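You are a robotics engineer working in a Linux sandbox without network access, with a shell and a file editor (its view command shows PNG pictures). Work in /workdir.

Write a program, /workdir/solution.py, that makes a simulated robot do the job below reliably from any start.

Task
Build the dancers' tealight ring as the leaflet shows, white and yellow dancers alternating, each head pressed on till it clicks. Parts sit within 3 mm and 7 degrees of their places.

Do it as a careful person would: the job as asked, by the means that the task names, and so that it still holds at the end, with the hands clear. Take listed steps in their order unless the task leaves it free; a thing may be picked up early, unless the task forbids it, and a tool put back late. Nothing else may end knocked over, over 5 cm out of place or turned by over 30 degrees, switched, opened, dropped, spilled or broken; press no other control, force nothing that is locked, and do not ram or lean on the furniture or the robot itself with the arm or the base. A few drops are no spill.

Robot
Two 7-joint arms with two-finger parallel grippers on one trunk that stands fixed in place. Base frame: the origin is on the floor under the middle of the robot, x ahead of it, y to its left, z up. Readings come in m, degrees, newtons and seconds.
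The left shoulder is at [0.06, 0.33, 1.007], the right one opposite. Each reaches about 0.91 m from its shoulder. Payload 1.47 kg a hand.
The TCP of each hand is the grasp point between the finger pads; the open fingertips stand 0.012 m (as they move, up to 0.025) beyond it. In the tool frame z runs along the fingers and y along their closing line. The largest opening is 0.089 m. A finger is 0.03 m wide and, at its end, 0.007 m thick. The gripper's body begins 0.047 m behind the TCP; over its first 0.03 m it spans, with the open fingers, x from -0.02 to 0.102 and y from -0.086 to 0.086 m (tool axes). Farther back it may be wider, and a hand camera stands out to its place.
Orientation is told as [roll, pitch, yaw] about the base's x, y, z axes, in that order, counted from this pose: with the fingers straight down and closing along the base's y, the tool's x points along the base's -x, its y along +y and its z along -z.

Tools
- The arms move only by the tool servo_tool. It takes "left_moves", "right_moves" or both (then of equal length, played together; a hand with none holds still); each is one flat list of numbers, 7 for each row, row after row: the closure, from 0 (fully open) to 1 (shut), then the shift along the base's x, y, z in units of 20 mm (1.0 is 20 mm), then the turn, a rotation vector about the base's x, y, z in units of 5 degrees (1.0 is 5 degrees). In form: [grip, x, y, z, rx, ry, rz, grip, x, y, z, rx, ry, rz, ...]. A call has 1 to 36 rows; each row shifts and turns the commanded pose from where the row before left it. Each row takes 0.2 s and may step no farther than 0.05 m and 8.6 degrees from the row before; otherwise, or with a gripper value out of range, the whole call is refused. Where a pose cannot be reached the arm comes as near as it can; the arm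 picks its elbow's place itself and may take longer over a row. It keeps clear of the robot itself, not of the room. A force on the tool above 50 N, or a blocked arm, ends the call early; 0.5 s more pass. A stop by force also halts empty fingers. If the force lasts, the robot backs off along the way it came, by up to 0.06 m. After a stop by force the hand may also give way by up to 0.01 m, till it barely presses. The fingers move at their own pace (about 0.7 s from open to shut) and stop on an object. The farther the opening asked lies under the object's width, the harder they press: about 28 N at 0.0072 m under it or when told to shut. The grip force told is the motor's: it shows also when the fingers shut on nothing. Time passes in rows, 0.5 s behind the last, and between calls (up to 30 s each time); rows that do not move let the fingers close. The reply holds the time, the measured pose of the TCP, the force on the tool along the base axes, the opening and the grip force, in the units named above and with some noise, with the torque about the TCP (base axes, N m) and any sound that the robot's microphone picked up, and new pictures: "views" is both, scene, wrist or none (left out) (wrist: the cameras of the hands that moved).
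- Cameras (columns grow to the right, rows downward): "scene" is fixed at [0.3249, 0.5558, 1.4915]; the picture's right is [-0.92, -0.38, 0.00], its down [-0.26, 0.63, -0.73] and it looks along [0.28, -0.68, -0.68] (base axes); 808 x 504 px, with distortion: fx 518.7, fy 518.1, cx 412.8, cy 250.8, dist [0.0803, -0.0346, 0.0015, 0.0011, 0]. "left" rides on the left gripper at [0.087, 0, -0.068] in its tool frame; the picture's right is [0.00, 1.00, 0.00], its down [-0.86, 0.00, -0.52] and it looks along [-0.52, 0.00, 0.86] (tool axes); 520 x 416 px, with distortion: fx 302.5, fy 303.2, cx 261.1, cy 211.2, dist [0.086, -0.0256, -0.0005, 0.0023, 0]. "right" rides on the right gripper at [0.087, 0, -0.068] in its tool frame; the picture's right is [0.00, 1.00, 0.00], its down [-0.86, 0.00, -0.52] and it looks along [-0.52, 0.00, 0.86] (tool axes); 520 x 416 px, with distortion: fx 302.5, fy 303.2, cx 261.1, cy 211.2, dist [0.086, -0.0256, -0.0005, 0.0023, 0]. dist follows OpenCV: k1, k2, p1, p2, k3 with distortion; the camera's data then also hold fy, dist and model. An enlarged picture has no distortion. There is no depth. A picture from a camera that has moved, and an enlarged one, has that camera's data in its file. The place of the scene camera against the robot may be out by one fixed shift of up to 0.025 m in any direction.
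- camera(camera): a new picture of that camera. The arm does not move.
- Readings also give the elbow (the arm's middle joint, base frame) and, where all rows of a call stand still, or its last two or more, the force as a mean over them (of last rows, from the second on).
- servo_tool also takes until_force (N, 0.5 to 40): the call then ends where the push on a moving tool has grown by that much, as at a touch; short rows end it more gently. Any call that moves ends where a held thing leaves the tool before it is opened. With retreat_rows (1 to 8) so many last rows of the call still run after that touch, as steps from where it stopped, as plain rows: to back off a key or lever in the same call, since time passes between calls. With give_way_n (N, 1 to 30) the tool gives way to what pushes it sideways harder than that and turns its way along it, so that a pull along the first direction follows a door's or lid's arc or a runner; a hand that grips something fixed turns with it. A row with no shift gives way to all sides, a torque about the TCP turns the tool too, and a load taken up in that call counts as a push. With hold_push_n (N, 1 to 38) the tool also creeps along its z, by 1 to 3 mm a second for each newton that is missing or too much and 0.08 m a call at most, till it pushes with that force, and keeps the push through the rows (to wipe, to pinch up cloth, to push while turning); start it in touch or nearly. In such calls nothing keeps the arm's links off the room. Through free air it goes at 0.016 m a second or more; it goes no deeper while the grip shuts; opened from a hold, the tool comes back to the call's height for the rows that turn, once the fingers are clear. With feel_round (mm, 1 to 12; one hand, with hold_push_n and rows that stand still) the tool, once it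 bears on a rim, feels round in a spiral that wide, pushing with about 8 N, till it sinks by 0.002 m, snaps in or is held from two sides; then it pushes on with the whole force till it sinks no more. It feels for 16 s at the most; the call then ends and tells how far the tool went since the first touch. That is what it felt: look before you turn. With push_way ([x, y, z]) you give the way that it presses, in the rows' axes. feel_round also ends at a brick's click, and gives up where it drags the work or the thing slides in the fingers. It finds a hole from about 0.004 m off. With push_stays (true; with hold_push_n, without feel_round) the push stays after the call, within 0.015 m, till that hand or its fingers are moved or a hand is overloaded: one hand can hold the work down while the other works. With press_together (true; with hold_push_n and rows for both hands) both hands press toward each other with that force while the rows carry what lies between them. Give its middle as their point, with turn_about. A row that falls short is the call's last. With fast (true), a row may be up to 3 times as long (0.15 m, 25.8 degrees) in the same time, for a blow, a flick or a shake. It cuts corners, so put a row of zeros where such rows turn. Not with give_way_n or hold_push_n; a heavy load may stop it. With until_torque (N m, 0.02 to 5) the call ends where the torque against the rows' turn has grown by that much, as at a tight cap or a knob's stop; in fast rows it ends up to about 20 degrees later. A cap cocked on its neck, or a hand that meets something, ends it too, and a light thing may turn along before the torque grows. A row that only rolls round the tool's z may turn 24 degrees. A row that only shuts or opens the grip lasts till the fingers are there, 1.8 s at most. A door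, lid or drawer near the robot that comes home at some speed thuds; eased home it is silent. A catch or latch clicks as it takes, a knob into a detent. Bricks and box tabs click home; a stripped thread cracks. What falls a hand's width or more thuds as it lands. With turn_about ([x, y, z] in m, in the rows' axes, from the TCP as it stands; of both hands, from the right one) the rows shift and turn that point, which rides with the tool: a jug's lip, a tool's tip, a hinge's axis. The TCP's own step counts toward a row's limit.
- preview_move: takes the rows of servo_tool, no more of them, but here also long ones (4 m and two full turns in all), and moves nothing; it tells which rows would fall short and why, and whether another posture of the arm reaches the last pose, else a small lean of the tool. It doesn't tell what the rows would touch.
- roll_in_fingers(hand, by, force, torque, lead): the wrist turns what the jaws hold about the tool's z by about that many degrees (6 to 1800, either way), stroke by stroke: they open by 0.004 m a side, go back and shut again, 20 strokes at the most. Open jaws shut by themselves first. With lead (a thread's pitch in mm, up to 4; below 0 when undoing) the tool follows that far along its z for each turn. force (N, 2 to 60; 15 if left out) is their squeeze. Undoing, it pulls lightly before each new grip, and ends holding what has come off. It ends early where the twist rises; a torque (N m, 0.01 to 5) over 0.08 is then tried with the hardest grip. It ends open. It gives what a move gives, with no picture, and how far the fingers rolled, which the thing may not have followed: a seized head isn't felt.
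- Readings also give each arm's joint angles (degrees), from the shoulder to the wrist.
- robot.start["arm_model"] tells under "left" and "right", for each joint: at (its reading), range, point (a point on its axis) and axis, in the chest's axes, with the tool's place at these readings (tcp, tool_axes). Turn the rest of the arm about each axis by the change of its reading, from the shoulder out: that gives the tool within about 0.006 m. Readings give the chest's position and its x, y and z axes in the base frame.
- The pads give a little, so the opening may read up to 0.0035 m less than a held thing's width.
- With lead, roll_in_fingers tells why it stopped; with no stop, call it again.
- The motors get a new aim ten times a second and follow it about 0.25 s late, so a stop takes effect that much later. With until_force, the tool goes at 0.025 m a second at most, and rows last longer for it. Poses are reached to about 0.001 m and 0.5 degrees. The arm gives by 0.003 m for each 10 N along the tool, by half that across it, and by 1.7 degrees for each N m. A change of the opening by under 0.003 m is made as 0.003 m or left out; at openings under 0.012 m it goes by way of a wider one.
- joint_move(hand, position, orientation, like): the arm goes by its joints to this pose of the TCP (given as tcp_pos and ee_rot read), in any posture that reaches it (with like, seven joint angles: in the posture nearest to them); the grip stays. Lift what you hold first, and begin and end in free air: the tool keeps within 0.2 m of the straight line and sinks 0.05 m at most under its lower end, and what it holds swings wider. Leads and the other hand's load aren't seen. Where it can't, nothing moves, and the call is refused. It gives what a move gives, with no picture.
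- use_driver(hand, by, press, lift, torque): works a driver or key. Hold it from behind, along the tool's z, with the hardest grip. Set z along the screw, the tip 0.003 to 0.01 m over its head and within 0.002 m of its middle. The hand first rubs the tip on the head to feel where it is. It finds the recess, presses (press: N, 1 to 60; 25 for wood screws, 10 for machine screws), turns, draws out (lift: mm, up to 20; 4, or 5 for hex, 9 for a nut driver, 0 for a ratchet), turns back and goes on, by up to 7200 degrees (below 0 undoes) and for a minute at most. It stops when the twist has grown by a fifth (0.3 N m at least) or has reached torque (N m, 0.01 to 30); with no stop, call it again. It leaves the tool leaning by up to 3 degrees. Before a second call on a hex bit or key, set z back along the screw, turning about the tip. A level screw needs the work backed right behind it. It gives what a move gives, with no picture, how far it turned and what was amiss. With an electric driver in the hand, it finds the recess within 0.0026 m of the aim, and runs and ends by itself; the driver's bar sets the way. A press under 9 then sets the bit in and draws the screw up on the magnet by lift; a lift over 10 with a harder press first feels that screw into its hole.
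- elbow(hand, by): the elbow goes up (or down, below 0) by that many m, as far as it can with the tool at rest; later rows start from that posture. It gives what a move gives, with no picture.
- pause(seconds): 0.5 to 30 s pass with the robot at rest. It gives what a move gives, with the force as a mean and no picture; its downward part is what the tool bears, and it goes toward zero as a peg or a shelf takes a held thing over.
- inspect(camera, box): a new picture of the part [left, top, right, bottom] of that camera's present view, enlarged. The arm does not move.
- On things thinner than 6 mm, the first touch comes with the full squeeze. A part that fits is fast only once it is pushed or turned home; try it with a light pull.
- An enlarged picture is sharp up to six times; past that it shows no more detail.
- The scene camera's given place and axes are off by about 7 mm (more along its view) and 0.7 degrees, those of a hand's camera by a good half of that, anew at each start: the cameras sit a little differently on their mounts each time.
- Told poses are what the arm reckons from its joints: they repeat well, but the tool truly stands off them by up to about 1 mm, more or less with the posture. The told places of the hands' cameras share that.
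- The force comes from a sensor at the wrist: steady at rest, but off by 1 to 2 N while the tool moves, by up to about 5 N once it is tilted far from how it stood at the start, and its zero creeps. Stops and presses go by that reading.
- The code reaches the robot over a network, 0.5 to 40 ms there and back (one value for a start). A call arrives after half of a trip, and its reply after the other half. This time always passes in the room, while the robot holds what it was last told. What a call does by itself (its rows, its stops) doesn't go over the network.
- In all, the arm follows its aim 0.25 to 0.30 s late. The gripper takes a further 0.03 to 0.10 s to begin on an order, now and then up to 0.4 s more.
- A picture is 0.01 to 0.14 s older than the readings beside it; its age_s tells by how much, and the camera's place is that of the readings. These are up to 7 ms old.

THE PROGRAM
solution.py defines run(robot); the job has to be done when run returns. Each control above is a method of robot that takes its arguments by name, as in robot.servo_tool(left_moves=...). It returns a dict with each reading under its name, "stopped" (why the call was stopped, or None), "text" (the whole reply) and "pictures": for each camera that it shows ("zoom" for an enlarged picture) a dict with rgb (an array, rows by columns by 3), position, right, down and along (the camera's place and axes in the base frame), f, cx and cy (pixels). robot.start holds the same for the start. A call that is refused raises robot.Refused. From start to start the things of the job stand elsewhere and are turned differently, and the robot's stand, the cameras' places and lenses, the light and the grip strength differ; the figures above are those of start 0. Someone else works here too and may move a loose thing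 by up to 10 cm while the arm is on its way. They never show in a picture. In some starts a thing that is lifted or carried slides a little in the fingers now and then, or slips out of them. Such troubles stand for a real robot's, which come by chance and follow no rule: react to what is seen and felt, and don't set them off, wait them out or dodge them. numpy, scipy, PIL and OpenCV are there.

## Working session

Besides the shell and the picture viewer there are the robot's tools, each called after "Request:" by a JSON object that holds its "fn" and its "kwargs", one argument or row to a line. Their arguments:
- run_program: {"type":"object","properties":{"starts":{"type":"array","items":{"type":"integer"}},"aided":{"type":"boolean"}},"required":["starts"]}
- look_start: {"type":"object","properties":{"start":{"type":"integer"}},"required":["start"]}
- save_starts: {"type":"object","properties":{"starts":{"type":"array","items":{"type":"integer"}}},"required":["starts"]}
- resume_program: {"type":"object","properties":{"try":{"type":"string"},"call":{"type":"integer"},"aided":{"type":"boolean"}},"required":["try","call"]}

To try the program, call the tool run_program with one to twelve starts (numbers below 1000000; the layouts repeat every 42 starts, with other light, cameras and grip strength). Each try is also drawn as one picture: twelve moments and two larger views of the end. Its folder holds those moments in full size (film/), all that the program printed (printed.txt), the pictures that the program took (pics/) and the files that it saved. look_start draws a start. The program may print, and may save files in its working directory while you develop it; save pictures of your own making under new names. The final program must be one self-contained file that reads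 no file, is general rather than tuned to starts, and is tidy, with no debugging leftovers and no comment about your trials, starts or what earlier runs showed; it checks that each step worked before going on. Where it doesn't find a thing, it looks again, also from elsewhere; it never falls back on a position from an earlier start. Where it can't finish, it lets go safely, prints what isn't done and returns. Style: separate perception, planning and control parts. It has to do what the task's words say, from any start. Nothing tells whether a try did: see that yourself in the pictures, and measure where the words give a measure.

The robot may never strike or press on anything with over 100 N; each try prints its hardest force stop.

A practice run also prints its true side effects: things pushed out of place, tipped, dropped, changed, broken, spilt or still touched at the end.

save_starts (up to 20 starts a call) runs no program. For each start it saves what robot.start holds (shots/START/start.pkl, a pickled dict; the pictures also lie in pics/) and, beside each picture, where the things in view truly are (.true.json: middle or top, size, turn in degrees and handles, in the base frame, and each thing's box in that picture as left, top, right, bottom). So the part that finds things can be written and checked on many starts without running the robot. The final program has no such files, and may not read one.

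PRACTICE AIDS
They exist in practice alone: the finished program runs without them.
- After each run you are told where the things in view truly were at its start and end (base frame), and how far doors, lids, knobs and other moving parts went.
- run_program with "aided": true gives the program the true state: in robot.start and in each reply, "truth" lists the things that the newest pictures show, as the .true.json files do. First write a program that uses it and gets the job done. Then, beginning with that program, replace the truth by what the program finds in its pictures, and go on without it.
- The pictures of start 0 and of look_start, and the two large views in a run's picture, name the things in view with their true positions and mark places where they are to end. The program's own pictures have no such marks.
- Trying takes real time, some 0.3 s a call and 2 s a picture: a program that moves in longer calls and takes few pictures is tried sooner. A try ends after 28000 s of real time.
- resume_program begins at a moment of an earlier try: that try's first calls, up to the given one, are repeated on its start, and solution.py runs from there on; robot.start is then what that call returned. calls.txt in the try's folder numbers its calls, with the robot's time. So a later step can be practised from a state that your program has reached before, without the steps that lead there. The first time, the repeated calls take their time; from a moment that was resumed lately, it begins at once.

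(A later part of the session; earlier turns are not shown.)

```bash
cd /workdir && cat src/c_view.py
```

```text
# ======================================================================================
# Perception: shapes are laid over the hands' pictures and moved till their edges agree.
# ======================================================================================

class Eye:
    """What is learnt of a hand's camera: how it sits and how it shows the table's colour.

    bias is how far the hand truly stands off its told place.
    """

    def __init__(self):
        self.mount = Pose()
        self.bias = np.zeros(3)
        self.table_tint = np.zeros(2)


class View:
    """One picture with its lens, and the hand that took it."""

    def __init__(self, picture, eye, tool, opening):
        axes = np.array([picture[name] for name in ("right", "down", "along")], float).T
        told = Pose(picture["position"], Rotation.from_matrix(axes).as_matrix())
        self.eye, self.told_tool, self.on_tool = eye, tool, tool.inverse() @ told
        self.rgb = np.asarray(picture["rgb"], np.float32)
        self.focal = np.array([picture["f"], picture.get("fy", picture["f"])])
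        self.centre = np.array([picture["cx"], picture["cy"]])
        self.bend = np.array(picture.get("dist", np.zeros(5)), float)
        self.fields = {}
        self.free = np.ones(self.rgb.shape[:2], np.uint8)
        for low, high in finger_boxes(opening):
            self.cover(self.tool.to_world(box_skin(low - MM, high + MM, 0.02)))

    @property
    def tool(self):
        return self.told_tool.shifted(self.eye.bias)

    @property
    def pose(self):
        return self.tool @ self.on_tool @ self.eye.mount

    def cover(self, points):
        """Rules out the part of the picture that a convex body hides."""
        local = self.pose.to_local(points)
        local = local[local[:, 2] > 15 * MM]
        if len(local) > 2:
            hull = cv2.convexHull(np.rint(self.pixels(local)).astype(np.int32))
            cv2.fillConvexPoly(self.free, hull, 0)
            cv2.polylines(self.free, [hull], True, 0, 2 + int(2 * MM * self.scale(points.mean(axis=0))))

    def behind(self, clouds):
        view = copy.copy(self)
        view.free = self.free.copy()
        for cloud in clouds:
            view.cover(cloud)
        return view

    def from_hand(self, tool):
        """The same lens on the hand in another pose, for working out where things will show."""
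        view = copy.copy(self)
        view.told_tool = tool
        return view

    def between_fingers(self):
        """The view for what its own hand holds, which the fingers do not hide."""
        view = copy.copy(self)
        view.free = np.ones_like(self.free)
        return view

    def pixels(self, local):
        depth = np.maximum(local[..., 2], 1e-3)
        x, y = local[..., 0] / depth, local[..., 1] / depth
        if self.bend.any():
            k1, k2, p1, p2 = self.bend[:4]
            square = np.minimum(x * x + y * y, 2.0)
            gain = 1 + square * (k1 + k2 * square)
            x, y = (x * gain + 2 * p1 * x * y + p2 * (square + 2 * x * x),
                    y * gain + 2 * p2 * x * y + p1 * (square + 2 * y * y))
        return np.stack([x, y], axis=-1) * self.focal + self.centre

    def project(self, points):
        return self.pixels(self.pose.to_local(points))

    def cells(self, pixels):
        """The nearest rows and columns, and which of the pixels are in plain sight."""
        height, width = self.free.shape
        columns = np.clip(pixels[..., 0] + 0.5, 0, width - 1).astype(np.intp)
        rows = np.clip(pixels[..., 1] + 0.5, 0, height - 1).astype(np.intp)
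        inside = (columns > 1) & (columns < width - 2) & (rows > 1) & (rows < height - 2)
        return rows, columns, inside & (self.free[rows, columns] > 0)

    def scale(self, point):
        """Pixels to the metre at a point."""
        return self.focal[0] / max(self.pose.to_local(point)[2], 0.05)

    def sample(self, pixels):
        pixels = pixels.astype(np.float32)
        return cv2.remap(self.rgb, pixels[..., 0], pixels[..., 1], cv2.INTER_CUBIC,
                         borderMode=cv2.BORDER_REPLICATE)

    def tints(self, points):
        """The colour at the points, measured against the table's, and which are in sight."""
        if "tint" not in self.fields:
            light = np.log(cv2.GaussianBlur(self.rgb, (0, 0), 1.0) + 4)
            self.fields["tint"] = light[..., ::2] - light[..., 1:2]
        rows, columns, seen = self.cells(self.project(points))
        return self.fields["tint"][rows, columns] - self.eye.table_tint, seen

    def grain(self, blur):
        """How the lines run near each pixel: their normal's doubled angle as a complex number."""
        blur = max(0.7, round(blur * 2) / 2)
        if blur not in self.fields:
            light = cv2.GaussianBlur(np.log(self.rgb + 25), (0, 0), 0.4 + 0.25 * blur)
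            dx, dy = (cv2.Scharr(light, cv2.CV_32F, *order) / 32 for order in ((1, 0), (0, 1)))
            xx, yy, xy = (cv2.GaussianBlur((a * b).sum(axis=2), (0, 0), blur)
                          for a, b in ((dx, dx), (dy, dy), (dx, dy)))
            self.fields[blur] = (xx - yy + 2j * xy) / (xx + yy + 4e-4 / (1 + blur))
        return self.fields[blur]

    def lines_at(self, local, ways):
        """The pixels of points on lines, in the camera's frame, and the lines' normals there."""
        pixels = self.pixels(local)
        along = unit(self.pixels(local + 1e-4 * ways) - pixels)
        return pixels, along[:, ::-1] * (-1, 1)

    def edge_offsets(self, pixels, normals, reach):
        """How far along each normal the likeliest edge lies, and where there is one."""
        steps = np.arange(-np.ceil(reach) - 1.5, np.ceil(reach) + 1.6, 0.5)
        track = pixels[:, None] + steps[:, None] * normals[:, None]
        sideways = normals[:, None, ::-1] * (-1, 1)
        colours = sum(self.sample(track + k * sideways) for k in (-1.2, 0, 1.2)) / 3
        slope = np.linalg.norm(colours[:, 2:] - colours[:, :-2], axis=2)
        before, here, after = slope[:, :-2], slope[:, 1:-1], slope[:, 2:]
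        steps = steps[2:-2]
        worth = np.sqrt(here) * np.exp(-(steps / reach) ** 2 / 2)
        worth[(here <= before) | (here < after) | (here < 3)] = 0
        best = np.arange(len(pixels)), worth.argmax(axis=1)
        curve = np.minimum(before[best] - 2 * here[best] + after[best], -1e-6)
        offsets = steps[best[1]] + np.clip((before[best] - after[best]) / curve, -1, 1) / 4
        return offsets, (worth[best] > 0) & self.cells(pixels)[2]


def agreement(shape, views, pose, shifts, slack, most=400):
    """For each shift of a pose, how well the shape's edges run along lines in the pictures.

    1 is a perfect match and 0 is chance; slack is how far off an edge may lie.
    """
    total, weight = np.zeros(len(shifts)), np.zeros(len(shifts))
    central = pose.shifted(shifts.mean(axis=0))
    for view in views:
        camera = view.pose
        on_camera = camera.inverse() @ central
        points, ways = shape.edges(central.to_local(camera.pos))
        keep = np.linspace(0, len(points) - 1, min(most, len(points))).astype(int)
        local = on_camera.to_world(points[keep])
        _, normals = view.lines_at(local, ways[keep] @ on_camera.rot.T)
        moves = (shifts - shifts.mean(axis=0)) @ camera.rot
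        rows, columns, seen = view.cells(view.pixels(local + moves[:, None]))
        field = view.grain(slack * view.scale(central.to_world(shape.middle)))
        match = (field[rows, columns] * (normals[:, 0] - 1j * normals[:, 1]) ** 2).real
        total += (match * seen).mean(axis=1)
        weight += seen.mean(axis=1)
    return total / np.maximum(weight + 0.05, 0.5)


def coloured(shape, views, pose, shifts):
    """For each shift of a pose, the share of the shape's spots that have the right colour."""
    right, count = np.zeros((2, len(shape.tints), len(shifts)))
    central = pose.shifted(shifts.mean(axis=0))
    for view in views:
        for k, spots in enumerate(shape.spots(central.to_local(view.pose.pos))):
            tints, seen = view.tints(pose.to_world(spots) + shifts[:, None])
            fitting = ((tints >= shape.tints[k, :, 0]) & (tints <= shape.tints[k, :, 1])).all(axis=-1)
            right[k] += (fitting & seen).sum(axis=1)
            count[k] += seen.sum(axis=1)
    shares = right / np.maximum(count, 4)
    shares[1:][count[1:] < 4] = 1
    return shares.min(axis=0)


NO_SHIFT = np.zeros((1, 3))


def judged(shape, views, pose, slack=0.5 * MM):
    """The thing at a pose, scored by its edges; the wrong colour lowers the score."""
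    edges = agreement(shape, views, pose, NO_SHIFT, slack)[0]
    colour = coloured(shape, views, pose, NO_SHIFT)[0]
    return Thing(shape, pose, float(edges * min(1.0, colour / 0.5)))


def align(shape, views, cameras, spreads, reaches):
    """Finds the numbers that lay a shape's edges best on the pictures' edges.

    cameras(numbers) gives each view's camera in the shape's frame. spreads tells how far
    each number may stray from zero, and reaches how far edges are sought in each round.
    """
    spreads = np.asarray(spreads, float)
    loose = np.diag(spreads)[spreads > 0]
    state = np.zeros(len(loose))
    for reach in reaches:
        now = cameras(state @ loose)
        nudged = [cameras((state + 1e-3 * step) @ loose) for step in np.eye(len(loose))]
        slopes, gaps, bounds = [], [], []
        for k, view in enumerate(views):
            points, ways = shape.edges(now[k].pos)
            pixels, normals = view.lines_at(now[k].to_local(points), ways @ now[k].rot)
            span = np.clip(reach * view.focal[0] / np.linalg.norm(now[k].pos - shape.middle), 1.5, 25)
            offsets, found = view.edge_offsets(pixels, normals, span)
            moved = np.array([view.pixels(other[k].to_local(points)) for other in nudged])
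            slopes.append(((moved - pixels) * normals).sum(axis=2).T[found] / 1e-3)
            gaps.append(offsets[found])
            bounds.append(np.full(found.sum(), span / 4))
        slopes, gaps, bounds = map(np.concatenate, (slopes, gaps, bounds))
        step = np.zeros(len(state))
        for widen in (4, 2, 1, 1, 1):
            weights = 0.25 / ((widen * bounds) ** 2 + (gaps - slopes @ step) ** 2)
            step = np.linalg.solve(slopes.T * weights @ slopes + np.eye(len(state)),
                                   slopes.T @ (weights * gaps) - state)
        state += step
    return state @ loose


def refined(shape, views, pose, shift, twist, reach=3 * MM, axes=np.eye(3)):
    """Fits a thing's pose; shift and twist bound the change along and about the axes.

    Its size is left a little loose, so that blurred edges are not taken for nearness.
    """
    middle = pose.to_world(shape.middle)

    def changed(numbers):
        return pose.turned(spin(axes @ numbers[3:6]), middle).shifted(axes @ numbers[:3])

    def cameras(numbers):
        back = changed(numbers).inverse()
        return [back @ place.shifted((place.pos - middle) * numbers[6]) for place in places]

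    places = [view.pose for view in views]
    spreads = [*(np.ones(3) * shift), *np.radians(np.ones(3) * twist), 0.3 * MM / shape.width]
    reaches = np.geomspace(reach, 0.5 * MM, 6).tolist() + [0.5 * MM]
    return judged(shape, views, changed(align(shape, views, cameras, spreads, reaches)))


def level_grid(low, high, step):
    xs, ys = np.meshgrid(np.arange(low[0], high[0], step), np.arange(low[1], high[1], step),
                         indexing="ij")
    return np.stack([xs, ys, np.zeros_like(xs)], axis=-1)


def searched(shape, views, poses, low, high, step, count):
    """The best places, well apart, for a shape in any of the poses shifted over a rectangle."""
    found = []
    tile = 30 * step
    for corner in level_grid(low, high, tile).reshape(-1, 3):
        grid = level_grid(corner, np.minimum(corner[:2] + tile, high[:2]), step).reshape(-1, 3)
        for pose in poses:
            centre = pose.to_world(shape.middle) + grid.mean(axis=0)
            near = [view for view in views if angle_between(view.pose.axis, centre - view.pose.pos) < 55]
            shifts = grid[coloured(shape, near, pose, grid) > 0.35]
            if len(shifts):
                scores = agreement(shape, near, pose, shifts, 0.5 * step, most=70)
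                found += [Thing(shape, pose.shifted(shifts[k]), scores[k])
                          for k in np.argsort(-scores)[:12]]
    return distinct(found, count, 4 * step)


def distinct(things, count, gap):
    """The best few things that lie at least a gap apart."""
    kept, middles = [], np.empty((0, 3))
    for thing in sorted(things, key=lambda thing: -thing.score):
        if len(kept) == count:
            break
        if not (np.linalg.norm((middles - thing.middle)[:, :2], axis=1) < gap).any():
            kept.append(thing)
            middles = np.vstack([middles, thing.middle])
    return kept
```

```bash
cd /workdir && cat src/d_survey.py src/e_scene.py
```

```text
CELL = 2 * MM
MAP_LOW, MAP_HIGH = np.array([0.0, -0.9]), np.array([1.3, 0.9])
MAP = level_grid(MAP_LOW, MAP_HIGH, CELL)
FOUND, SURE = 0.35, 0.5
HOLE_DARKNESS = 0.2


def map_cells(points):
    cells = np.clip((points[..., :2] - MAP_LOW) / CELL + 0.5, 0, np.subtract(MAP.shape[:2], 1))
    return cells[..., 0].astype(np.intp), cells[..., 1].astype(np.intp)


def learn_table_tint(views):
    """The table is the greenest large area in a camera's pictures."""
    eye = views[0].eye
    points = level_grid((0.5, -0.45), (0.9, 0.6), 5 * MM).reshape(-1, 3) + UP * TABLE
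    tints = np.vstack([tint[seen] for tint, seen in (view.tints(points) for view in views)])
    usual = np.median(tints[tints[:, 0] < np.percentile(tints[:, 0], 30)], axis=0)
    for _ in range(4):
        usual = np.median(tints[np.linalg.norm(tints - usual, axis=1) < 0.03], axis=0)
    eye.table_tint = eye.table_tint + usual


def tidied(mask, operation, size):
    kernel = cv2.getStructuringElement(cv2.MORPH_ELLIPSE, (int(size / CELL) | 1,) * 2)
    return cv2.morphologyEx(mask.astype(np.uint8), operation, kernel)


def hulls(mask, least_area, merged=False):
    """Fills the convex outline of each large patch of a mask, or of all of them together."""
    patches = [patch for patch in cv2.findContours(mask, cv2.RETR_EXTERNAL, cv2.CHAIN_APPROX_SIMPLE)[0]
               if cv2.contourArea(patch) * CELL ** 2 > least_area]
    filled = np.zeros_like(mask)
    for patch in [np.vstack(patches)] if merged and patches else patches:
        cv2.fillConvexPoly(filled, cv2.convexHull(patch), 1)
    return filled > 0


class Table:
    """The table top, its mats, the rack's rails and the wall, mapped by their colours."""

    def __init__(self, views):
        votes = np.zeros((4, *MAP.shape[:2]))
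        for view in views:
            tints, seen = view.tints(MAP + UP * (TABLE + MAT) / 2)
            red, blue = tints[..., 0], tints[..., 1]
            wooden = (red > 0.18) & (red < 0.48) & (blue < -0.17)
            votes += seen & np.array([seen, (abs(red) < 0.03) & (abs(blue) < 0.03), wooden,
                                      wooden & (red < 0.3) & (blue > -0.32)])
        bare, wooden, pale = votes[1:] > 0.45 * votes[0]
        self.top = hulls(tidied(bare, cv2.MORPH_OPEN, 10 * MM), 0.003, merged=True)
        if not self.top.any():
            raise Trouble("the table is not in sight")
        self.low, self.high = MAP[self.top].min(axis=0), MAP[self.top].max(axis=0)
        wooden = tidied(wooden & self.top, cv2.MORPH_CLOSE, 6 * MM)
        mats = tidied(tidied(wooden, cv2.MORPH_OPEN, 60 * MM), cv2.MORPH_DILATE, 24 * MM) & wooden
        mats = tidied(tidied(mats, cv2.MORPH_CLOSE, 40 * MM), cv2.MORPH_OPEN, 26 * MM) > 0
        rails = tidied(tidied(pale & mats, cv2.MORPH_OPEN, 22 * MM), cv2.MORPH_CLOSE, 36 * MM) > 0
        self.rack = at_height(np.median(MAP[rails if rails.any() else mats | self.top], axis=0), MAT)
        self.ground = np.select([MAP[..., 1] < self.low[1] + 4 * MM, rails, mats, self.top],
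                                [3.0, MAT + 10 * MM, MAT, TABLE], TABLE - 0.02).astype(np.float32)

    def floors(self, point, radius):
        """The heights on which a thing near this point may rest."""
        around = point + np.vstack([ring(radius, 0, 12)[0], np.zeros(3)])
        heights = np.unique(self.ground[map_cells(around)])
        return [TABLE, MAT] + [float(z) for z in heights if MAT + MM < z < CLUTTER]


def hidden_by(views, things, point):
    """The views without what is covered by those things that stand before a point."""
    result = []
    for view in views:
        eye = view.pose.pos
        sight = point - eye
        result.append(view.behind(
            thing.cloud[::5] for thing in things
            if thing.shape is not DISC and apart(thing.middle, eye) < apart(point, eye) + 0.01
            and (thing.middle - eye) @ sight < sight @ sight))
    return result


def placed(shape, rots, floors):
    return [shape.resting(rot).shifted(UP * floor) for rot in rots for floor in floors]


def levelled(pose):
    return Pose(at_height(pose.pos, TABLE), turn(UP, bearing(pose.rot[:, 0])))


def find_large(shape, views, table, step):
    """Finds the disc or the leaflet, which stand level on the table."""
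    rough = searched(shape, views, placed(shape, shape.standing(), [TABLE]), table.low,
                     table.high + (0.1, 0, 0), step, 3)
    fits = [refined(shape, views, thing.pose, (0.01, 0.01, 0.002), (0.3, 0.3, 5), reach=1.5 * step)
            for thing in rough]
    fits = [judged(shape, views, fit.pose, slack=step / 2) for fit in fits]
    best = max((fit for fit in fits if fit.score > FOUND), key=lambda fit: fit.score, default=None)
    return best and Thing(shape, levelled(best.pose), best.score)


def find_parts(shape, views, low, high, poses, count):
    """Candidates for a loose part in a rectangle of the table, the likeliest first."""
    step = 2.5 * MM if shape is HEAD else 4 * MM
    rough = searched(shape, views, poses, low, high, step, 3 * count + 6)
    fits = [refined(shape, views, thing.pose, 4 * MM, 1 if shape is HEAD else 5, reach=step)
            for thing in rough if thing.score > 0.4 * FOUND]
    return distinct([fit for fit in fits if fit.score > FOUND], count + 3, 0.7 * shape.width)


def find_again(thing, views, floors, rots, radius):
    """The best fit near where a thing was thought to be, in any of the given attitudes."""
    shape = thing.shape
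    corner = np.array([radius, radius, 0])
    step = max(1.5 * MM, radius / 15)
    rough = [hit for pose in placed(shape, rots, floors)
             for hit in searched(shape, views, [pose], thing.middle - corner, thing.middle + corner,
                                 step, 1)]
    rough = sorted(rough, key=lambda hit: -hit.score)[:6] + [thing]
    fits = [refined(shape, views, hit.pose, 3 * MM, 8, reach=1.2 * step) for hit in rough]
    return max(fits, key=lambda fit: fit.score)


def calibrate(views, disc):
    """Fits a camera's seat on its hand to views of the disc from all round; gives the disc."""
    eye = views[0].eye

    def disc_pose(numbers):
        return Pose(disc.pose.pos + numbers[6:9], spin(UP * numbers[9]) @ disc.pose.rot)

    def mount(numbers):
        return Pose(numbers[:3], spin(numbers[3:6]))

    def cameras(numbers):
        back = disc_pose(numbers).inverse()
        return [back @ view.told_tool @ view.on_tool @ mount(numbers) for view in views]

    spreads = [4 * MM, 4 * MM, 7 * MM, 0.01, 0.01, 0.01, 0.01, 0.01, 1.5 * MM, 0.05]
    numbers = align(DISC, views, cameras, spreads, np.geomspace(9 * MM, 0.4 * MM, 12))
    eye.mount, eye.bias = mount(numbers), -UP * numbers[8]
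    fits = [judged(DISC, [view], levelled(disc_pose(numbers))) for view in views]
    if len(fits) < 3 or min(fit.score for fit in fits) < FOUND:
        eye.mount, eye.bias = Pose(), np.zeros(3)
        raise Trouble("the pictures of the disc do not agree")
    return fits[-1]


def hole_darkness(view, head, end):
    """How much darker than its rim the middle of one end of a head looks, or None if averted."""
    centre = head.pose.to_world(UP * HEAD.height * end)
    outward = head.pose.axis * (2 * end - 1)
    if angle_between(outward, view.pose.pos - centre) > 68:
        return None
    inner, outer = (np.vstack([ring(radius * MM, HEAD.height * end, 24)[0] for radius in radii])
                    for radii in ((0.7, 1.4, 2.1), (4.4, 5.0)))
    pixels = [view.project(head.pose.to_world(points)) for points in (inner, outer)]
    if not view.cells(pixels[1])[2].all():
        return None
    middle, rim = (np.percentile(view.sample(spot[None]).sum(axis=2), 25) for spot in pixels)
    return 1 - middle / max(rim, 1)


def with_hole_known(head, views):
    """The head with its foot at the hole's end, or None if the views show neither end."""
    darkness = [[dark for dark in (hole_darkness(view, head, end) for view in views)
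                 if dark is not None] for end in (0, 1)]
    if not any(darkness):
        return None
    foot, top = (np.mean(values) - HOLE_DARKNESS if values else 0.0 for values in darkness)
    if foot >= top:
        return head
    return Thing(HEAD, head.pose.turned(turn(head.pose.rot[:, 0], 180), head.middle), head.score)


class Scene:
    """All that is known of the table, of the ring so far and of the loose parts."""

    def __init__(self, views):
        self.table = Table(views)
        self.leaflet = find_large(LEAFLET, views, self.table, 12 * MM)
        self.disc = None
        self.filled, self.loose = [], []

    def at_seat(self, seat):
        return Thing(seat.shape, self.disc.pose @ seat.pose)

    def seated(self, but=None):
        return [self.at_seat(seat) for seat in self.filled if seat is not but]

    def things(self, but=None):
        things = [self.leaflet, self.disc, *self.seated(), *self.loose]
        return [thing for thing in things if thing is not None and thing is not but]

    def empty_seats(self):
        return [seat for seat in SEATS if seat not in self.filled]

    def needed(self, shape):
        return sum(seat.shape is shape for seat in self.empty_seats())

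    def find_disc(self, views):
        """Looks for the disc all over the table; the dancers on it tell how it is turned."""
        disc = find_large(DISC, views, self.table, 6 * MM)
        if disc is None:
            raise Trouble("the disc is not in sight")
        slots = [seat for seat in self.filled if seat in SLOTS]
        if slots:
            poses = [disc.pose @ Pose(rot=turn(UP, yaw)) for yaw in np.arange(0, 360, 2.5)]
            disc.pose = max(poses, key=lambda pose: sum(
                judged(slot.shape, views, pose @ slot.pose, slack=2 * MM).score for slot in slots))
        self.disc = disc

    def follow_disc(self, views, held=()):
        """Fits the disc anew where it was last seen."""
        views = [view.behind(thing.cloud[::5] for thing in (*self.seated(), *held)) for view in views]
        disc = refined(DISC, views, self.disc.pose, (4 * MM, 4 * MM, 0.2 * MM), (0.05, 0.05, 4), 4 * MM)
        if disc.score < FOUND:
            raise Trouble("the disc is not where it was")
        self.disc = Thing(DISC, levelled(disc.pose), disc.score)

    def seen_at_seat(self, seat, views, held=(), firm=False):
        """Fits the part at a seat; if firm, it is known to stand upright and fully home."""
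        part = self.at_seat(seat)
        others = [self.at_seat(other) for other in self.filled
                  if other is not seat and (other.shape is not TUBE or seat.base is not RECESS)]
        views = hidden_by([view.behind(thing.cloud[::5] for thing in held) for view in views],
                          [other for other in others if apart(other.middle, part.middle) > 0.01],
                          part.middle)
        shift, twist = ((1.5 * MM, 1.5 * MM, 0.2 * MM), (0.3, 0.3, 3)) if firm else (2 * MM, 3)
        return refined(seat.shape, views, part.pose, shift, twist)

    def sought(self, shape, views, low, high, toppled):
        """Candidates for the loose parts of one kind."""
        count = self.needed(shape)
        poses = placed(shape, shape.standing(), (TABLE, MAT))
        if toppled:
            poses = placed(shape, shape.standing() + shape.toppled() * (shape is not HEAD),
                           (TABLE, MAT, TABLE + DISC.height))
        hiding = [thing.cloud[::11] for thing in (self.leaflet, *self.seated()) if thing]
        views = [view.behind(hiding) for view in views]
        found = find_parts(shape, views, low, high, poses, count) if count else []
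        return [part for part in found if self.table.top[map_cells(part.middle)]]

    def list_loose(self, parts):
        """Keeps the best of the candidates that claim the same room."""
        self.loose = []
        for part in sorted(parts, key=lambda part: -part.score):
            if all(apart(part.middle, other.middle) > 0.35 * (part.shape.width + other.shape.width)
                   for other in (*self.loose, *self.seated())):
                self.loose.append(part)

    def studied(self, part, views):
        """A loose part as close pictures show it, standing, leaning or toppled."""
        shape = part.shape
        views = hidden_by(views, self.things(but=part), part.middle)
        floors = self.table.floors(part.middle, shape.width / 2)
        if apart(part.middle, self.disc.middle) < DISC.width / 2 + shape.height / 2:
            floors.append(TABLE + DISC.height)
        upright = shape.standing() if shape is not HEAD else shape.standing() + shape.toppled()[:12]
        fit = find_again(part, views, floors, upright, 7 * MM)
        if fit.score < SURE:
            rots = shape.leaning() + shape.toppled()
            fit = find_again(fit, views, floors, rots, 10 * MM)
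        return fit

    def confirmed(self, part, pose, view):
        """The pose of a part that is about to be taken, from one more picture."""
        views = hidden_by([view], self.things(but=part), part.middle)
        twist = 0.05 if isinstance(part.shape, Round) else (0.2, 0.2, 0.7)
        seen = refined(part.shape, views, pose, (2 * MM, 2 * MM, 0.2 * MM), twist)
        if seen.score < FOUND:
            raise Trouble(f"the {part.shape.name} is not where it was")
        return seen.pose

    def aim(self, seat, view, held):
        """Where a seat is now, going by the disc and by the part that guides into the seat."""
        self.follow_disc([view], [held])
        pose = self.at_seat(seat).pose
        if seat.base is None:
            return pose
        base = self.seen_at_seat(seat.base, [view], [held], firm=True)
        if base.score < FOUND:
            return pose
        shift = base.pose.to_world(seat.base.pose.to_local(seat.pose.pos)) - pose.pos
        return pose.shifted(at_height(shift, 0))

    def holds(self, seat, views):
        """Whether the pictures show a seat's part in its place."""
        seen, meant = self.seen_at_seat(seat, views), self.at_seat(seat)
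        return seen.score > FOUND and np.linalg.norm(seen.middle - meant.middle) < 3 * MM and seen.lean < 6

    def replace(self, part, by=None):
        self.loose = [other for other in self.loose if other is not part] + ([by] if by else [])


def squared(pose, shape):
    """A part's pose in the tool's frame once the pads have centred it between them."""
    if shape is DISC:
        return pose
    middle = pose.to_world(shape.middle)
    if isinstance(shape, Dancer) and abs(pose.rot[1, 1]) > 0.7:
        rot = swing_onto(pose.rot[:, 1], Y_AXIS * np.sign(pose.rot[1, 1]))
    elif isinstance(shape, Dancer):
        rot = swing_onto(pose.rot[:, 1], unit(pose.rot[:, 1] * (1, 0, 1)))
    else:
        rot = swing_onto(pose.axis, unit(pose.axis * (1, 0, 1)))
    return pose.turned(rot, middle).shifted(-Y_AXIS * middle[1])


def in_hand(part, view):
    """Fits a held part in the picture of the hand that holds it."""
    return refined(part.shape, [view.between_fingers()], part.pose, (0.7 * MM, 0.3 * MM, 0.4 * MM),
                   (0.1, 0.7, 0.1), reach=2 * MM, axes=view.tool.rot)
```

```bash
cd /workdir && cat src/f_plan.py
```

```text
# ======================================================================================
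# Planning: postures, free space, viewpoints, grips and places to put things.
# ======================================================================================

Stand = collections.namedtuple("Stand", "pose angles")
Grip = collections.namedtuple("Grip", "tool width cost")
Approach = collections.namedtuple("Approach", "part tool hover cost")
Transfer = collections.namedtuple("Transfer", "arm grip opening pick put cost")


class Kinematics:
    """One arm's joints. Postures keep the elbow up, where it stays away from the wall."""

    FREE = [0, 1, 3, 4, 5, 6]
    SPARE_REACH, SPARE_ANGLE = 8 * MM, 8

    def __init__(self, start, hand):
        model = start["arm_model"][hand]
        chest = Pose(start["chest position"], np.array(start["chest axes"]).T)
        self.rest, self.limits = np.array(model["at"]), np.array(model["range"])
        self.points = chest.to_world(model["point"])
        self.axes = unit(np.array(model["axis"]) @ chest.rot.T)
        self.tool = chest @ Pose(model["tcp"], np.array(model["tool_axes"]).T)
        self.shoulder, elbow, wrist = self.points[[1, 3, 5]]
        self.span = np.linalg.norm(elbow - self.shoulder) + np.linalg.norm(wrist - elbow)
        offset = self.tool.to_local(wrist)
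        self.wrist_back, self.wrist_aside = -offset[2], np.hypot(*offset[:2])

    def chain(self, angles):
        """The tool's pose and each joint's point and axis."""
        rot, pos = np.eye(3), np.zeros(3)
        points, axes = np.empty((2, 7, 3))
        for k, change in enumerate(np.radians(angles - self.rest)):
            points[k], axes[k] = rot @ self.points[k] + pos, rot @ self.axes[k]
            rot = rot @ spin(self.axes[k] * change)
            pos = points[k] - rot @ self.points[k]
        return Pose(pos, rot) @ self.tool, points, axes

    def links(self, angles):
        """The middles of balls that cover the arm."""
        points = self.chain(angles)[1][[1, 3, 5, 6]]
        return np.vstack([points[1:], dotted(points[:-1], points[1:], 0.06)[0]])

    def reach_left(self, pose):
        shoulder = pose.to_local(self.shoulder)
        return self.span - np.hypot(np.hypot(*shoulder[:2]) - self.wrist_aside,
                                    shoulder[2] + self.wrist_back)

    def solve(self, pose):
        """The joint angles for a pose, or None."""
        if self.reach_left(pose) < self.SPARE_REACH:
            return None
        sense = np.sign(self.axes[0, 2])
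        outward = bearing(pose.pos - self.wrist_back * pose.axis - self.shoulder)
        roll = wrap(outward - bearing(swing_onto(pose.axis, -UP) @ pose.rot[:, 0]))
        lean = np.degrees(np.arctan2(pose.axis @ heading(outward), -pose.axis[2]))
        angles = np.array([sense * outward, 10, 0, 100, 0, 70 - lean, sense * roll])
        for _ in range(30):
            tool, points, axes = self.chain(angles)
            miss = np.append(pose.pos - tool.pos, 0.3 * np.radians(turn_between(tool.rot, pose.rot)))
            if np.abs(miss).max() < 1e-4:
                angles[6] = wrap(angles[6])
                inside = np.abs(angles - self.limits.mean(axis=1)) < np.ptp(self.limits, axis=1) / 2 \
                    - self.SPARE_ANGLE
                return angles if inside.all() and abs(angles[4]) < 100 else None
            slopes = np.vstack([np.cross(axes, tool.pos - points).T, 0.3 * axes.T])[:, self.FREE]
            step = np.linalg.solve(slopes.T @ slopes + 1e-5 * np.eye(6), slopes.T @ miss)
            angles[self.FREE] += np.degrees(step * min(1, 0.4 / np.abs(step).max()))
        return None


class Space:
    """A map of how high things stand, widened by several margins."""

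    MARGINS = np.array([2, 4, 8, 12, 18]) * MM
    AMPLE = 2
    LINK_SIDE, LINK_BELOW = 0.085, 0.065

    def __init__(self, table, things, least_height=0.0):
        heights = np.maximum(table.ground, np.float32(least_height))
        for thing in things:
            cloud = thing.cloud
            np.maximum.at(heights, map_cells(cloud), cloud[:, 2].astype(np.float32))

        def widened(margin):
            return cv2.dilate(heights, np.ones((2 * round(margin / CELL) + 1,) * 2, np.uint8))

        self.heights = np.array([widened(margin) for margin in self.MARGINS])
        self.for_links = widened(self.LINK_SIDE)

    def room(self, tool, opening):
        """How well a hand clears everything: from AMPLE down to 0, or -1 if it touches."""
        points, bulky = hand_points(round(opening, 3))
        points = tool.to_world(points)
        rows, columns = map_cells(points)
        for level in range(self.AMPLE, -1, -1):
            if (points[:, 2] > self.heights[level + 2 * bulky, rows, columns] + 1.2 * MM).all():
                return level
        return -1

    def clears(self, points):
        return bool((points[:, 2] > self.heights[self.AMPLE][map_cells(points)]).all())

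    def clears_links(self, links):
        return bool((links[:, 2] - self.LINK_BELOW > self.for_links[map_cells(links)]).all())


class Airway:
    """Where an arm may swing about freely: above all loose things, off leaflet, wall and robot."""

    SIGHT = turn(Y_AXIS, 9) @ CAMERA.axis

    def __init__(self, arm, space, other_links, opening, load=None):
        self.kinematics, self.space, self.other_links = arm.kinematics, space, other_links
        self.now, self.home, self.opening = arm.angles, arm.home.angles, opening
        self.load = np.empty((0, 3)) if load is None else load.cloud[::7]

    def allows(self, tool, angles, level=Space.AMPLE):
        links = self.kinematics.links(angles)
        gaps = np.linalg.norm(np.vstack([links, tool.pos])[:, None] - self.other_links, axis=2)
        return (self.space.room(tool, self.opening) >= level and self.space.clears_links(links)
                and self.space.clears(tool.to_world(self.load)) and gaps.min() > 0.16)

    def stand(self, tool):
        """The tool's pose with its posture, if the arm may be there."""
        angles = self.kinematics.solve(tool)
        return Stand(tool, angles) if angles is not None and self.allows(tool, angles) else None

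    def is_open(self, start, end):
        count = int(np.abs(end - start)[:6].max() / 2.5 + abs(end - start)[6] / 12) + 3
        return all(self.allows(self.kinematics.chain(angles)[0], angles, level=1)
                   for angles in np.linspace(start, end, count)[1:-1])

    def route(self, goal):
        """Stands that lead to the goal; the arm draws up toward its rest as far as need be."""
        folding = np.array([0, 1, 1, 1, 1, 1, 0])
        for share in (0, 0.12, 0.3, 0.6, 1):
            first, last = (angles + share * folding * (self.home - angles)
                           for angles in (self.now, goal.angles))
            for stops in ([(first + last) / 2], [first, last]) if share else ([],):
                way = [self.now, *stops, goal.angles]
                if all(self.is_open(a, b) for a, b in zip(way, way[1:])):
                    return [Stand(self.kinematics.chain(stop)[0], stop) for stop in stops] + [goal]
        raise Trouble("there is no free way for the arm")

    def lift(self, tool):
        """How far the hand must rise for itself and its load to be well above all loose things."""
        points = np.vstack([hand_points(round(self.opening, 3))[0], self.load])
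        return CLUTTER + 14 * MM - tool.to_world(points)[:, 2].min()

    def hover(self, tool):
        """A stand above a working pose, drawn in a little if the arm is too short."""
        above = tool.shifted(UP * max(self.lift(tool), 0.01))
        inward = unit(at_height(self.kinematics.shoulder - tool.pos, 0))
        stands = (self.stand(above.shifted(inward * pull * MM)) for pull in (0, 10, 20, 30))
        return next((stand for stand in stands if stand), None)

    def aimed(self, point, rots, distance):
        """The first stand, of the hand turned in these ways, that has a point in clear view."""
        stands = (self.stand(Pose(point - rot @ (CAMERA.pos + self.SIGHT * distance), rot))
                  for rot in rots)
        return next((stand for stand in stands if stand), None)

    def viewpoint(self, point, way, distance):
        """A stand from which the camera sees a point from the given direction."""
        rot = swing_onto(FINGERS_DOWN @ self.SIGHT, -way) @ FINGERS_DOWN
        rots = sorted((turn(way, roll) @ rot for roll in range(0, 360, 20)), key=lambda rot: rot[2, 2])
        return self.aimed(point, [rot for rot in rots if rot[2, 2] < -0.45], distance)

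    def effort(self, stand, after=None):
        change = stand.angles - (after.angles if after else self.now)
        return float(np.abs(change * (1, 1, 1, 1, 1, 0.7, 0.3)).max())


def level_tool(side, pitch):
    """The hand pointing down with its camera to one side, then pitched to raise the camera."""
    return turn(UP, side - 180) @ turn(Y_AXIS, pitch) @ FINGERS_DOWN


def elbow_grips():
    """Ways to hold a dancer from elbow to elbow, with a corner of each fingertip if it lies."""
    result, width = [], Dancer.ELBOWS[0] * 2
    for pitch, sense in itertools.product((0, 15, 30, 40, 50, 60, 75, 90), (1, -1)):
        rot = level_tool(90, sense * pitch)
        on_pads = np.array([13 * MM * sense * (30 <= pitch < 90), 0, fingertips(width) - 1.5 * MM])
        tool = Pose(UP * (Dancer.ELBOWS[1] - 6 * MM * (pitch < 30)) - rot @ on_pads, rot)
        if pitch >= 30:
            foremost = (sense * tool.to_world(hand_points(round(width, 3))[0])[:, 1]).max()
            tool = tool.shifted(Y_AXIS * sense * (2.6 * MM - foremost))
        result.append(Grip(tool, width, 30))
    return result


def grips(shape):
    """Ways to hold a part across its axis or by its faces, the surest first.

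    Each names a point on the axis, how far behind the fingertips it lies on the pads,
    how far off their middle, and the hand's pitch. The disc is held between rim and recess.
    """
    if shape is DISC:
        width = 61 * MM
        return [Grip(Pose((0, 49 * MM, 10.5 * MM + fingertips(width)), FINGERS_DOWN), width, 0)]
    width = Dancer.THICKNESS if isinstance(shape, Dancer) else shape.width
    pitches = (0, 15, 30, 45, 55, -15, -30, -45, -55)
    spots, asides, pitches = {
        HEAD: ([(9.5, 6.5), (9.5, 4), (7, 4), (12, 4)], (0, 5, -5, 8, -8), pitches + (60, 65)),
        HOLDER: ([(18, 6), (12, 6)], (0, 6, -6), pitches),
        TEALIGHT: ([(20, 5), (14, 6)], (0, 6, -6), pitches),
        TUBE: ([(60, 14), (45, 14)], (0,), pitches),
    }.get(shape, ([(66, 9)], (0,), (0, 12, 24, -12, -24)))
    result = elbow_grips() if isinstance(shape, Dancer) else []
    for (rank, (height, depth)), aside, pitch in itertools.product(enumerate(spots), asides, pitches):
        rot = level_tool(180, pitch)
        on_pads = np.array([aside * MM, 0, fingertips(width) - depth * MM])
        result.append(Grip(Pose(UP * height * MM - rot @ on_pads, rot), width,
                           10 * rank + 2 * abs(aside) + 0.1 * abs(pitch)))
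    return sorted(result, key=lambda grip: grip.cost)


def depth_in_hand(shape, grip, back):
    """How far the hand must draw back, in a direction of the part's frame, to be clear of it."""
    hand = grip.tool.to_world(hand_points(round(grip.width, 3))[0])
    return (shape.cloud @ back).max() - (hand @ back).min() + 2 * MM


def alike_poses(shape, pose):
    """The poses in which a part looks and fits the same."""
    if isinstance(shape, Dancer):
        return [pose, pose @ Pose(rot=turn(UP, 180))]
    level = np.cross(pose.axis, UP)
    start = bearing(level @ pose.rot) + 90 if np.linalg.norm(level) > 0.05 else 0
    return [pose @ Pose(rot=turn(UP, start + yaw)) for yaw in range(0, 360, 15)]


def best_approach(airway, space, parts, grip, gap):
    """The easiest way to have the hand, with this grip, at one of the part's rated poses."""
    kinematics, rated = airway.kinematics, []
    for part, extra in parts:
        tool = part @ grip.tool
        tilt, reach = angle_between(tool.axis, -UP), kinematics.reach_left(tool)
        if tilt > 68 or reach < kinematics.SPARE_REACH or abs(tool.rot[2, 1]) > 0.35:
            continue
        room = space.room(tool, grip.width + 2 * gap)
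        if room >= 0 and space.room(tool, grip.width) >= 0:
            roll = abs(wrap(bearing(tool.pos - kinematics.shoulder) - bearing(tool.rot[:, 0])))
            cost = (extra + 0.6 * tilt + 15 * (Space.AMPLE - room) + max(0, 0.03 - reach) / MM
                    + 0.03 * roll + 0.5 * max(0, roll - 140) + 40 * abs(tool.rot[2, 1]))
            rated.append((cost, len(rated), part, tool))
    for cost, _, part, tool in sorted(rated)[:12]:
        angles = kinematics.solve(tool)
        if angles is None or not space.clears_links(kinematics.links(angles)):
            continue
        hover = airway.hover(tool)
        if hover and np.abs(hover.angles - angles).max() < 45:
            return Approach(part, tool, hover, cost)
    return None


def elbow_room(shape):
    """How far from the disc's middle a loose part must lie for the hand to get at it."""
    return DISC.width / 2 + shape.width / 2 + 16 * MM


class Planner:
    """Chooses arms, viewpoints, grips and places for the scene as it is known."""

    RELEASE = 5 * MM

    def __init__(self, scene, arms):
        self.scene, self.arms = scene, arms
        self.sky = Space(scene.table, [scene.leaflet] if scene.leaflet else [], CLUTTER)

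    def space(self, but=None):
        return Space(self.scene.table, self.scene.things(but))

    def airway(self, arm, opening=WIDEST, load=None):
        other = next(other for other in self.arms if other is not arm)
        return Airway(arm, self.sky, other.kinematics.links(other.home.angles), opening, load)

    def present_airway(self, arm):
        return self.airway(arm, arm.opening, arm.held and arm.held.part)

    def arms_for(self, point):
        return sorted(self.arms, key=lambda arm: apart(arm.kinematics.shoulder, point))

    def all_round(self, arm, point, distances=(0.22, 0.28, 0.34)):
        """Stands that show a point with the hand turned every way, from near and far."""
        airway, stands = self.present_airway(arm), []
        for k, roll in enumerate((-150, -90, -30, 30, 90, 150)):
            side = bearing(point - arm.kinematics.shoulder) + roll
            pitches = ((0, 15, 30, 45, 60), (45, 30, 60, 15, 0))[k % 2]
            rots = [level_tool(side, pitch) for pitch in pitches]
            choices = (airway.aimed(point, rots, distance) for distance in distances[::(1, -1, 1)[k % 3]])
            stands.append(next((stand for stand in choices if stand), None))
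        return [stand for stand in stands if stand]

    def lookouts(self, arm, thing, sides, distance, slant=38):
        """The stands, by side, from which nothing hides a thing."""
        airway, space, stands = self.present_airway(arm), self.space(but=thing), {}
        for side in sides:
            way = np.sin(np.radians(slant)) * heading(side) + np.cos(np.radians(slant)) * UP
            if space.clears(thing.middle + way * np.arange(0.02, distance, 4 * MM)[:, None]):
                stands[side] = airway.viewpoint(thing.middle, way, distance)
        return {side: stand for side, stand in stands.items() if stand}

    def two_lookouts(self, thing, distances=(0.23, 0.30)):
        """An arm and two stands that show a thing from sides about square to each other."""
        sides = np.arange(0, 360, 30)
        if isinstance(thing.shape, Dancer):
            sides = bearing(thing.pose.rot[:, 0]) + np.arange(45, 360, 90)
        best = None
        for distance, slant in ((distances[0], 38), (distances[1], 38), (distances[1], 20)):
            for arm in self.arms_for(thing.middle):
                airway = self.present_airway(arm)
                stands = self.lookouts(arm, thing, sides, distance, slant)
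                for a, b in itertools.permutations(stands, 2):
                    skew = abs(abs(wrap(a - b)) - 90)
                    effort = airway.effort(stands[a]) + airway.effort(stands[b], after=stands[a])
                    cost = 10 * skew + effort + 300 * (38 - slant) / 18
                    if best is None or cost < best[0]:
                        best = cost, arm, [stands[a], stands[b]]
                if best and best[0] < 300:
                    return best[1:]
        if best is None:
            raise Trouble(f"the {thing.shape.name} cannot be seen from near")
        return best[1:]

    def onto_seat(self, seat):
        """Rated poses at a seat; the tealight is let go a little before it is home."""
        poses = alike_poses(seat.shape, self.scene.at_seat(seat).pose)
        lifts = (6, 9, 12) if seat.shape is TEALIGHT else (0,)
        targets = [(pose.shifted(UP * lift * MM), 4 * lift) for pose in poses for lift in lifts]
        return lambda grip: targets

    def onto_table(self, shape, rots, spots):
        """Rated poses on free spots, raised as far as the fingers need to clear the table."""
        def targets(grip):
            result = []
            for rot in rots:
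                pose = shape.resting(rot)
                lowest = (pose @ grip.tool).to_world(hand_points(round(grip.width, 3))[0])[:, 2].min()
                lift = max(0, 1.5 * MM - lowest)
                if lift < 8 * MM:
                    result += [(pose.shifted(spot + UP * lift), 5 * lift / MM + 3 * rank)
                               for rank, spot in enumerate(spots)]
            return result
        return targets

    def onto_free_spots(self, part, kept_clear):
        """Targets on the table: first upright ones, then such as lay the part on its side."""
        spots = self.free_spots(part, kept_clear)
        upright = [turn(UP, yaw) for yaw in range(0, 360, 30)]
        lying = [rot @ turn(axis, 90) for rot in upright for axis in (X_AXIS, -X_AXIS, Y_AXIS, -Y_AXIS)]
        return [self.onto_table(part.shape, rots, spots) for rots in (upright, lying)]

    def placing(self, arm, shape, grip, targets, space):
        airway = self.airway(arm, grip.width + 2 * self.RELEASE, Thing(shape, grip.tool.inverse()))
        return best_approach(airway, space, targets(grip), grip, self.RELEASE)

    def transfer(self, part, targets):
        """The easiest way for either arm to carry a part to one of the targets, or None."""
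        space, best = self.space(but=part), None
        starts = [(pose, 0) for pose in alike_poses(part.shape, part.pose)]
        for gap in (8 * MM if part.shape is DISC else 10 * MM, 5 * MM):
            for grip, arm in itertools.product(grips(part.shape), self.arms_for(part.middle)):
                bound = best.cost - grip.cost if best else np.inf
                if bound <= 0:
                    break
                opening = grip.width + 2 * gap
                airway = self.airway(arm, opening, Thing(part.shape, grip.tool.inverse()))
                pick = best_approach(airway, space, starts, grip, gap)
                put = pick and pick.cost < bound and self.placing(arm, part.shape, grip, targets, space)
                if put and pick.cost + put.cost < bound:
                    best = Transfer(arm, grip, opening, pick, put, grip.cost + pick.cost + put.cost)
            if best:
                return best
        return None

    def shifting(self, place):
        """A way to carry the disc to a place without turning it."""
        disc, (grip,), gap = self.scene.disc, grips(DISC), 8.5 * MM
        space, choices = self.space(but=disc), []
        for arm, pose, flip in itertools.product(self.arms, alike_poses(DISC, disc.pose), (0, 180)):
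            held = grip._replace(tool=grip.tool @ Pose(rot=turn(UP, flip)))
            airway = self.airway(arm, grip.width + 2 * gap)
            pick = best_approach(airway, space, [(pose, 0)], held, gap)
            put = pick and best_approach(airway, space, [(Pose(place, pose.rot), 0)], held, gap)
            if put:
                choices.append(Transfer(arm, held, grip.width + 2 * gap, pick, put, pick.cost + put.cost))
        if not choices:
            raise Trouble("no hand can move the disc")
        return min(choices, key=lambda transfer: transfer.cost)

    def pressing(self, seat):
        """An arm and its approach for bearing on a head with the shut fingertips."""
        head, space, choices = self.scene.at_seat(seat), self.space(), []
        for arm, pitch in itertools.product(self.arms, (0, 12, 24)):
            rot = level_tool(180, pitch)
            grip = Grip(Pose(UP * (HEAD.height + 3 * MM + pitch / 4 * MM) - rot[:, 2] * fingertips(0), rot), 0, 0)
            poses = [(pose, 0.1 * np.linalg.norm(turn_between(arm.pose.rot, pose.rot @ rot))
                      + 50 * apart(arm.pose.pos, pose.pos)) for pose in alike_poses(HEAD, head.pose)]
            approach = best_approach(self.airway(arm, 0.03), space, poses, grip, 0)
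            if approach:
                choices.append((approach.cost, len(choices), arm, approach))
        if not choices:
            raise Trouble("no hand reaches a head to press it on")
        return min(choices)[2:]

    def free_spots(self, part, kept_clear):
        """Level places within easy reach where a part can stand on its own, the best first."""
        table, radius = self.scene.table, part.shape.width / 2
        size = 2 * int((radius + 14 * MM) / CELL) + 1
        level = cv2.morphologyEx(table.ground, cv2.MORPH_GRADIENT, np.ones((size, size), np.uint8)) < MM
        inland = cv2.distanceTransform(table.top.astype(np.uint8), cv2.DIST_L2, 5) * CELL
        empty = (self.space(but=part).heights[0] < MAT + 2 * MM).astype(np.uint8)
        gap = cv2.distanceTransform(empty, cv2.DIST_L2, 5) * CELL - radius
        reach = np.min([np.linalg.norm((MAP - arm.kinematics.shoulder)[..., :2], axis=-1)
                        for arm in self.arms], axis=0)
        good = level & (table.ground < MAT + MM) & (inland > 0.06) & (gap > 0.02)
        for point in kept_clear:
            good &= np.linalg.norm((MAP - point)[..., :2], axis=-1) > elbow_room(part.shape) + 0.03
        cost = (0.2 * np.linalg.norm((MAP - part.middle)[..., :2], axis=-1) + 3 * np.maximum(0, 0.07 - gap)
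                + 2 * np.maximum(0, abs(reach - 0.5) - 0.08) + np.maximum(0, 0.12 - inland))
        spots = [Thing(part.shape, Pose(point + UP * z), -price) for point, z, price
                 in zip(*(field[good][::7] for field in (MAP, table.ground, cost)))]
        return [spot.pose.pos for spot in distinct(spots, 3, 0.05)]

    def disc_place(self):
        """Where the disc should stand so that the hands reach all its slots."""
        table, disc = self.scene.table, self.scene.disc

        slots = np.array([disc.pose.rot @ slot.pose.pos for slot in SLOTS])

        def spare(points, arm):
            far = np.linalg.norm((points[..., None, :] + slots - arm.shoulder)[..., :2], axis=-1).max(axis=-1)
            return arm.span + arm.wrist_aside - far

        def strain(points):
            left, right = (spare(points, arm.kinematics) for arm in self.arms)
            return 10 * np.maximum(0, 0.04 - left) + 2 * np.maximum(0, 0.02 - right)

        if strain(disc.middle) < 0.2:
            return disc.pose.pos
        bare = (table.top & (table.ground < TABLE + MM)).astype(np.uint8)
        points = MAP[cv2.distanceTransform(bare, cv2.DIST_L2, 5) * CELL > DISC.width / 2 + 10 * MM][::7]
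        points = np.vstack([points + UP * TABLE, disc.pose.pos])
        moved = np.linalg.norm(points - disc.pose.pos, axis=1)
        cost = strain(points) + 0.3 * moved + 0.05 * (moved > MM)
        for part in self.scene.loose:
            gap = np.linalg.norm((points - part.middle)[:, :2], axis=1) - elbow_room(part.shape)
            cost += (gap < 0) * (10 if isinstance(part.shape, Dancer) else 0.04)
        return points[cost.argmin()]
```

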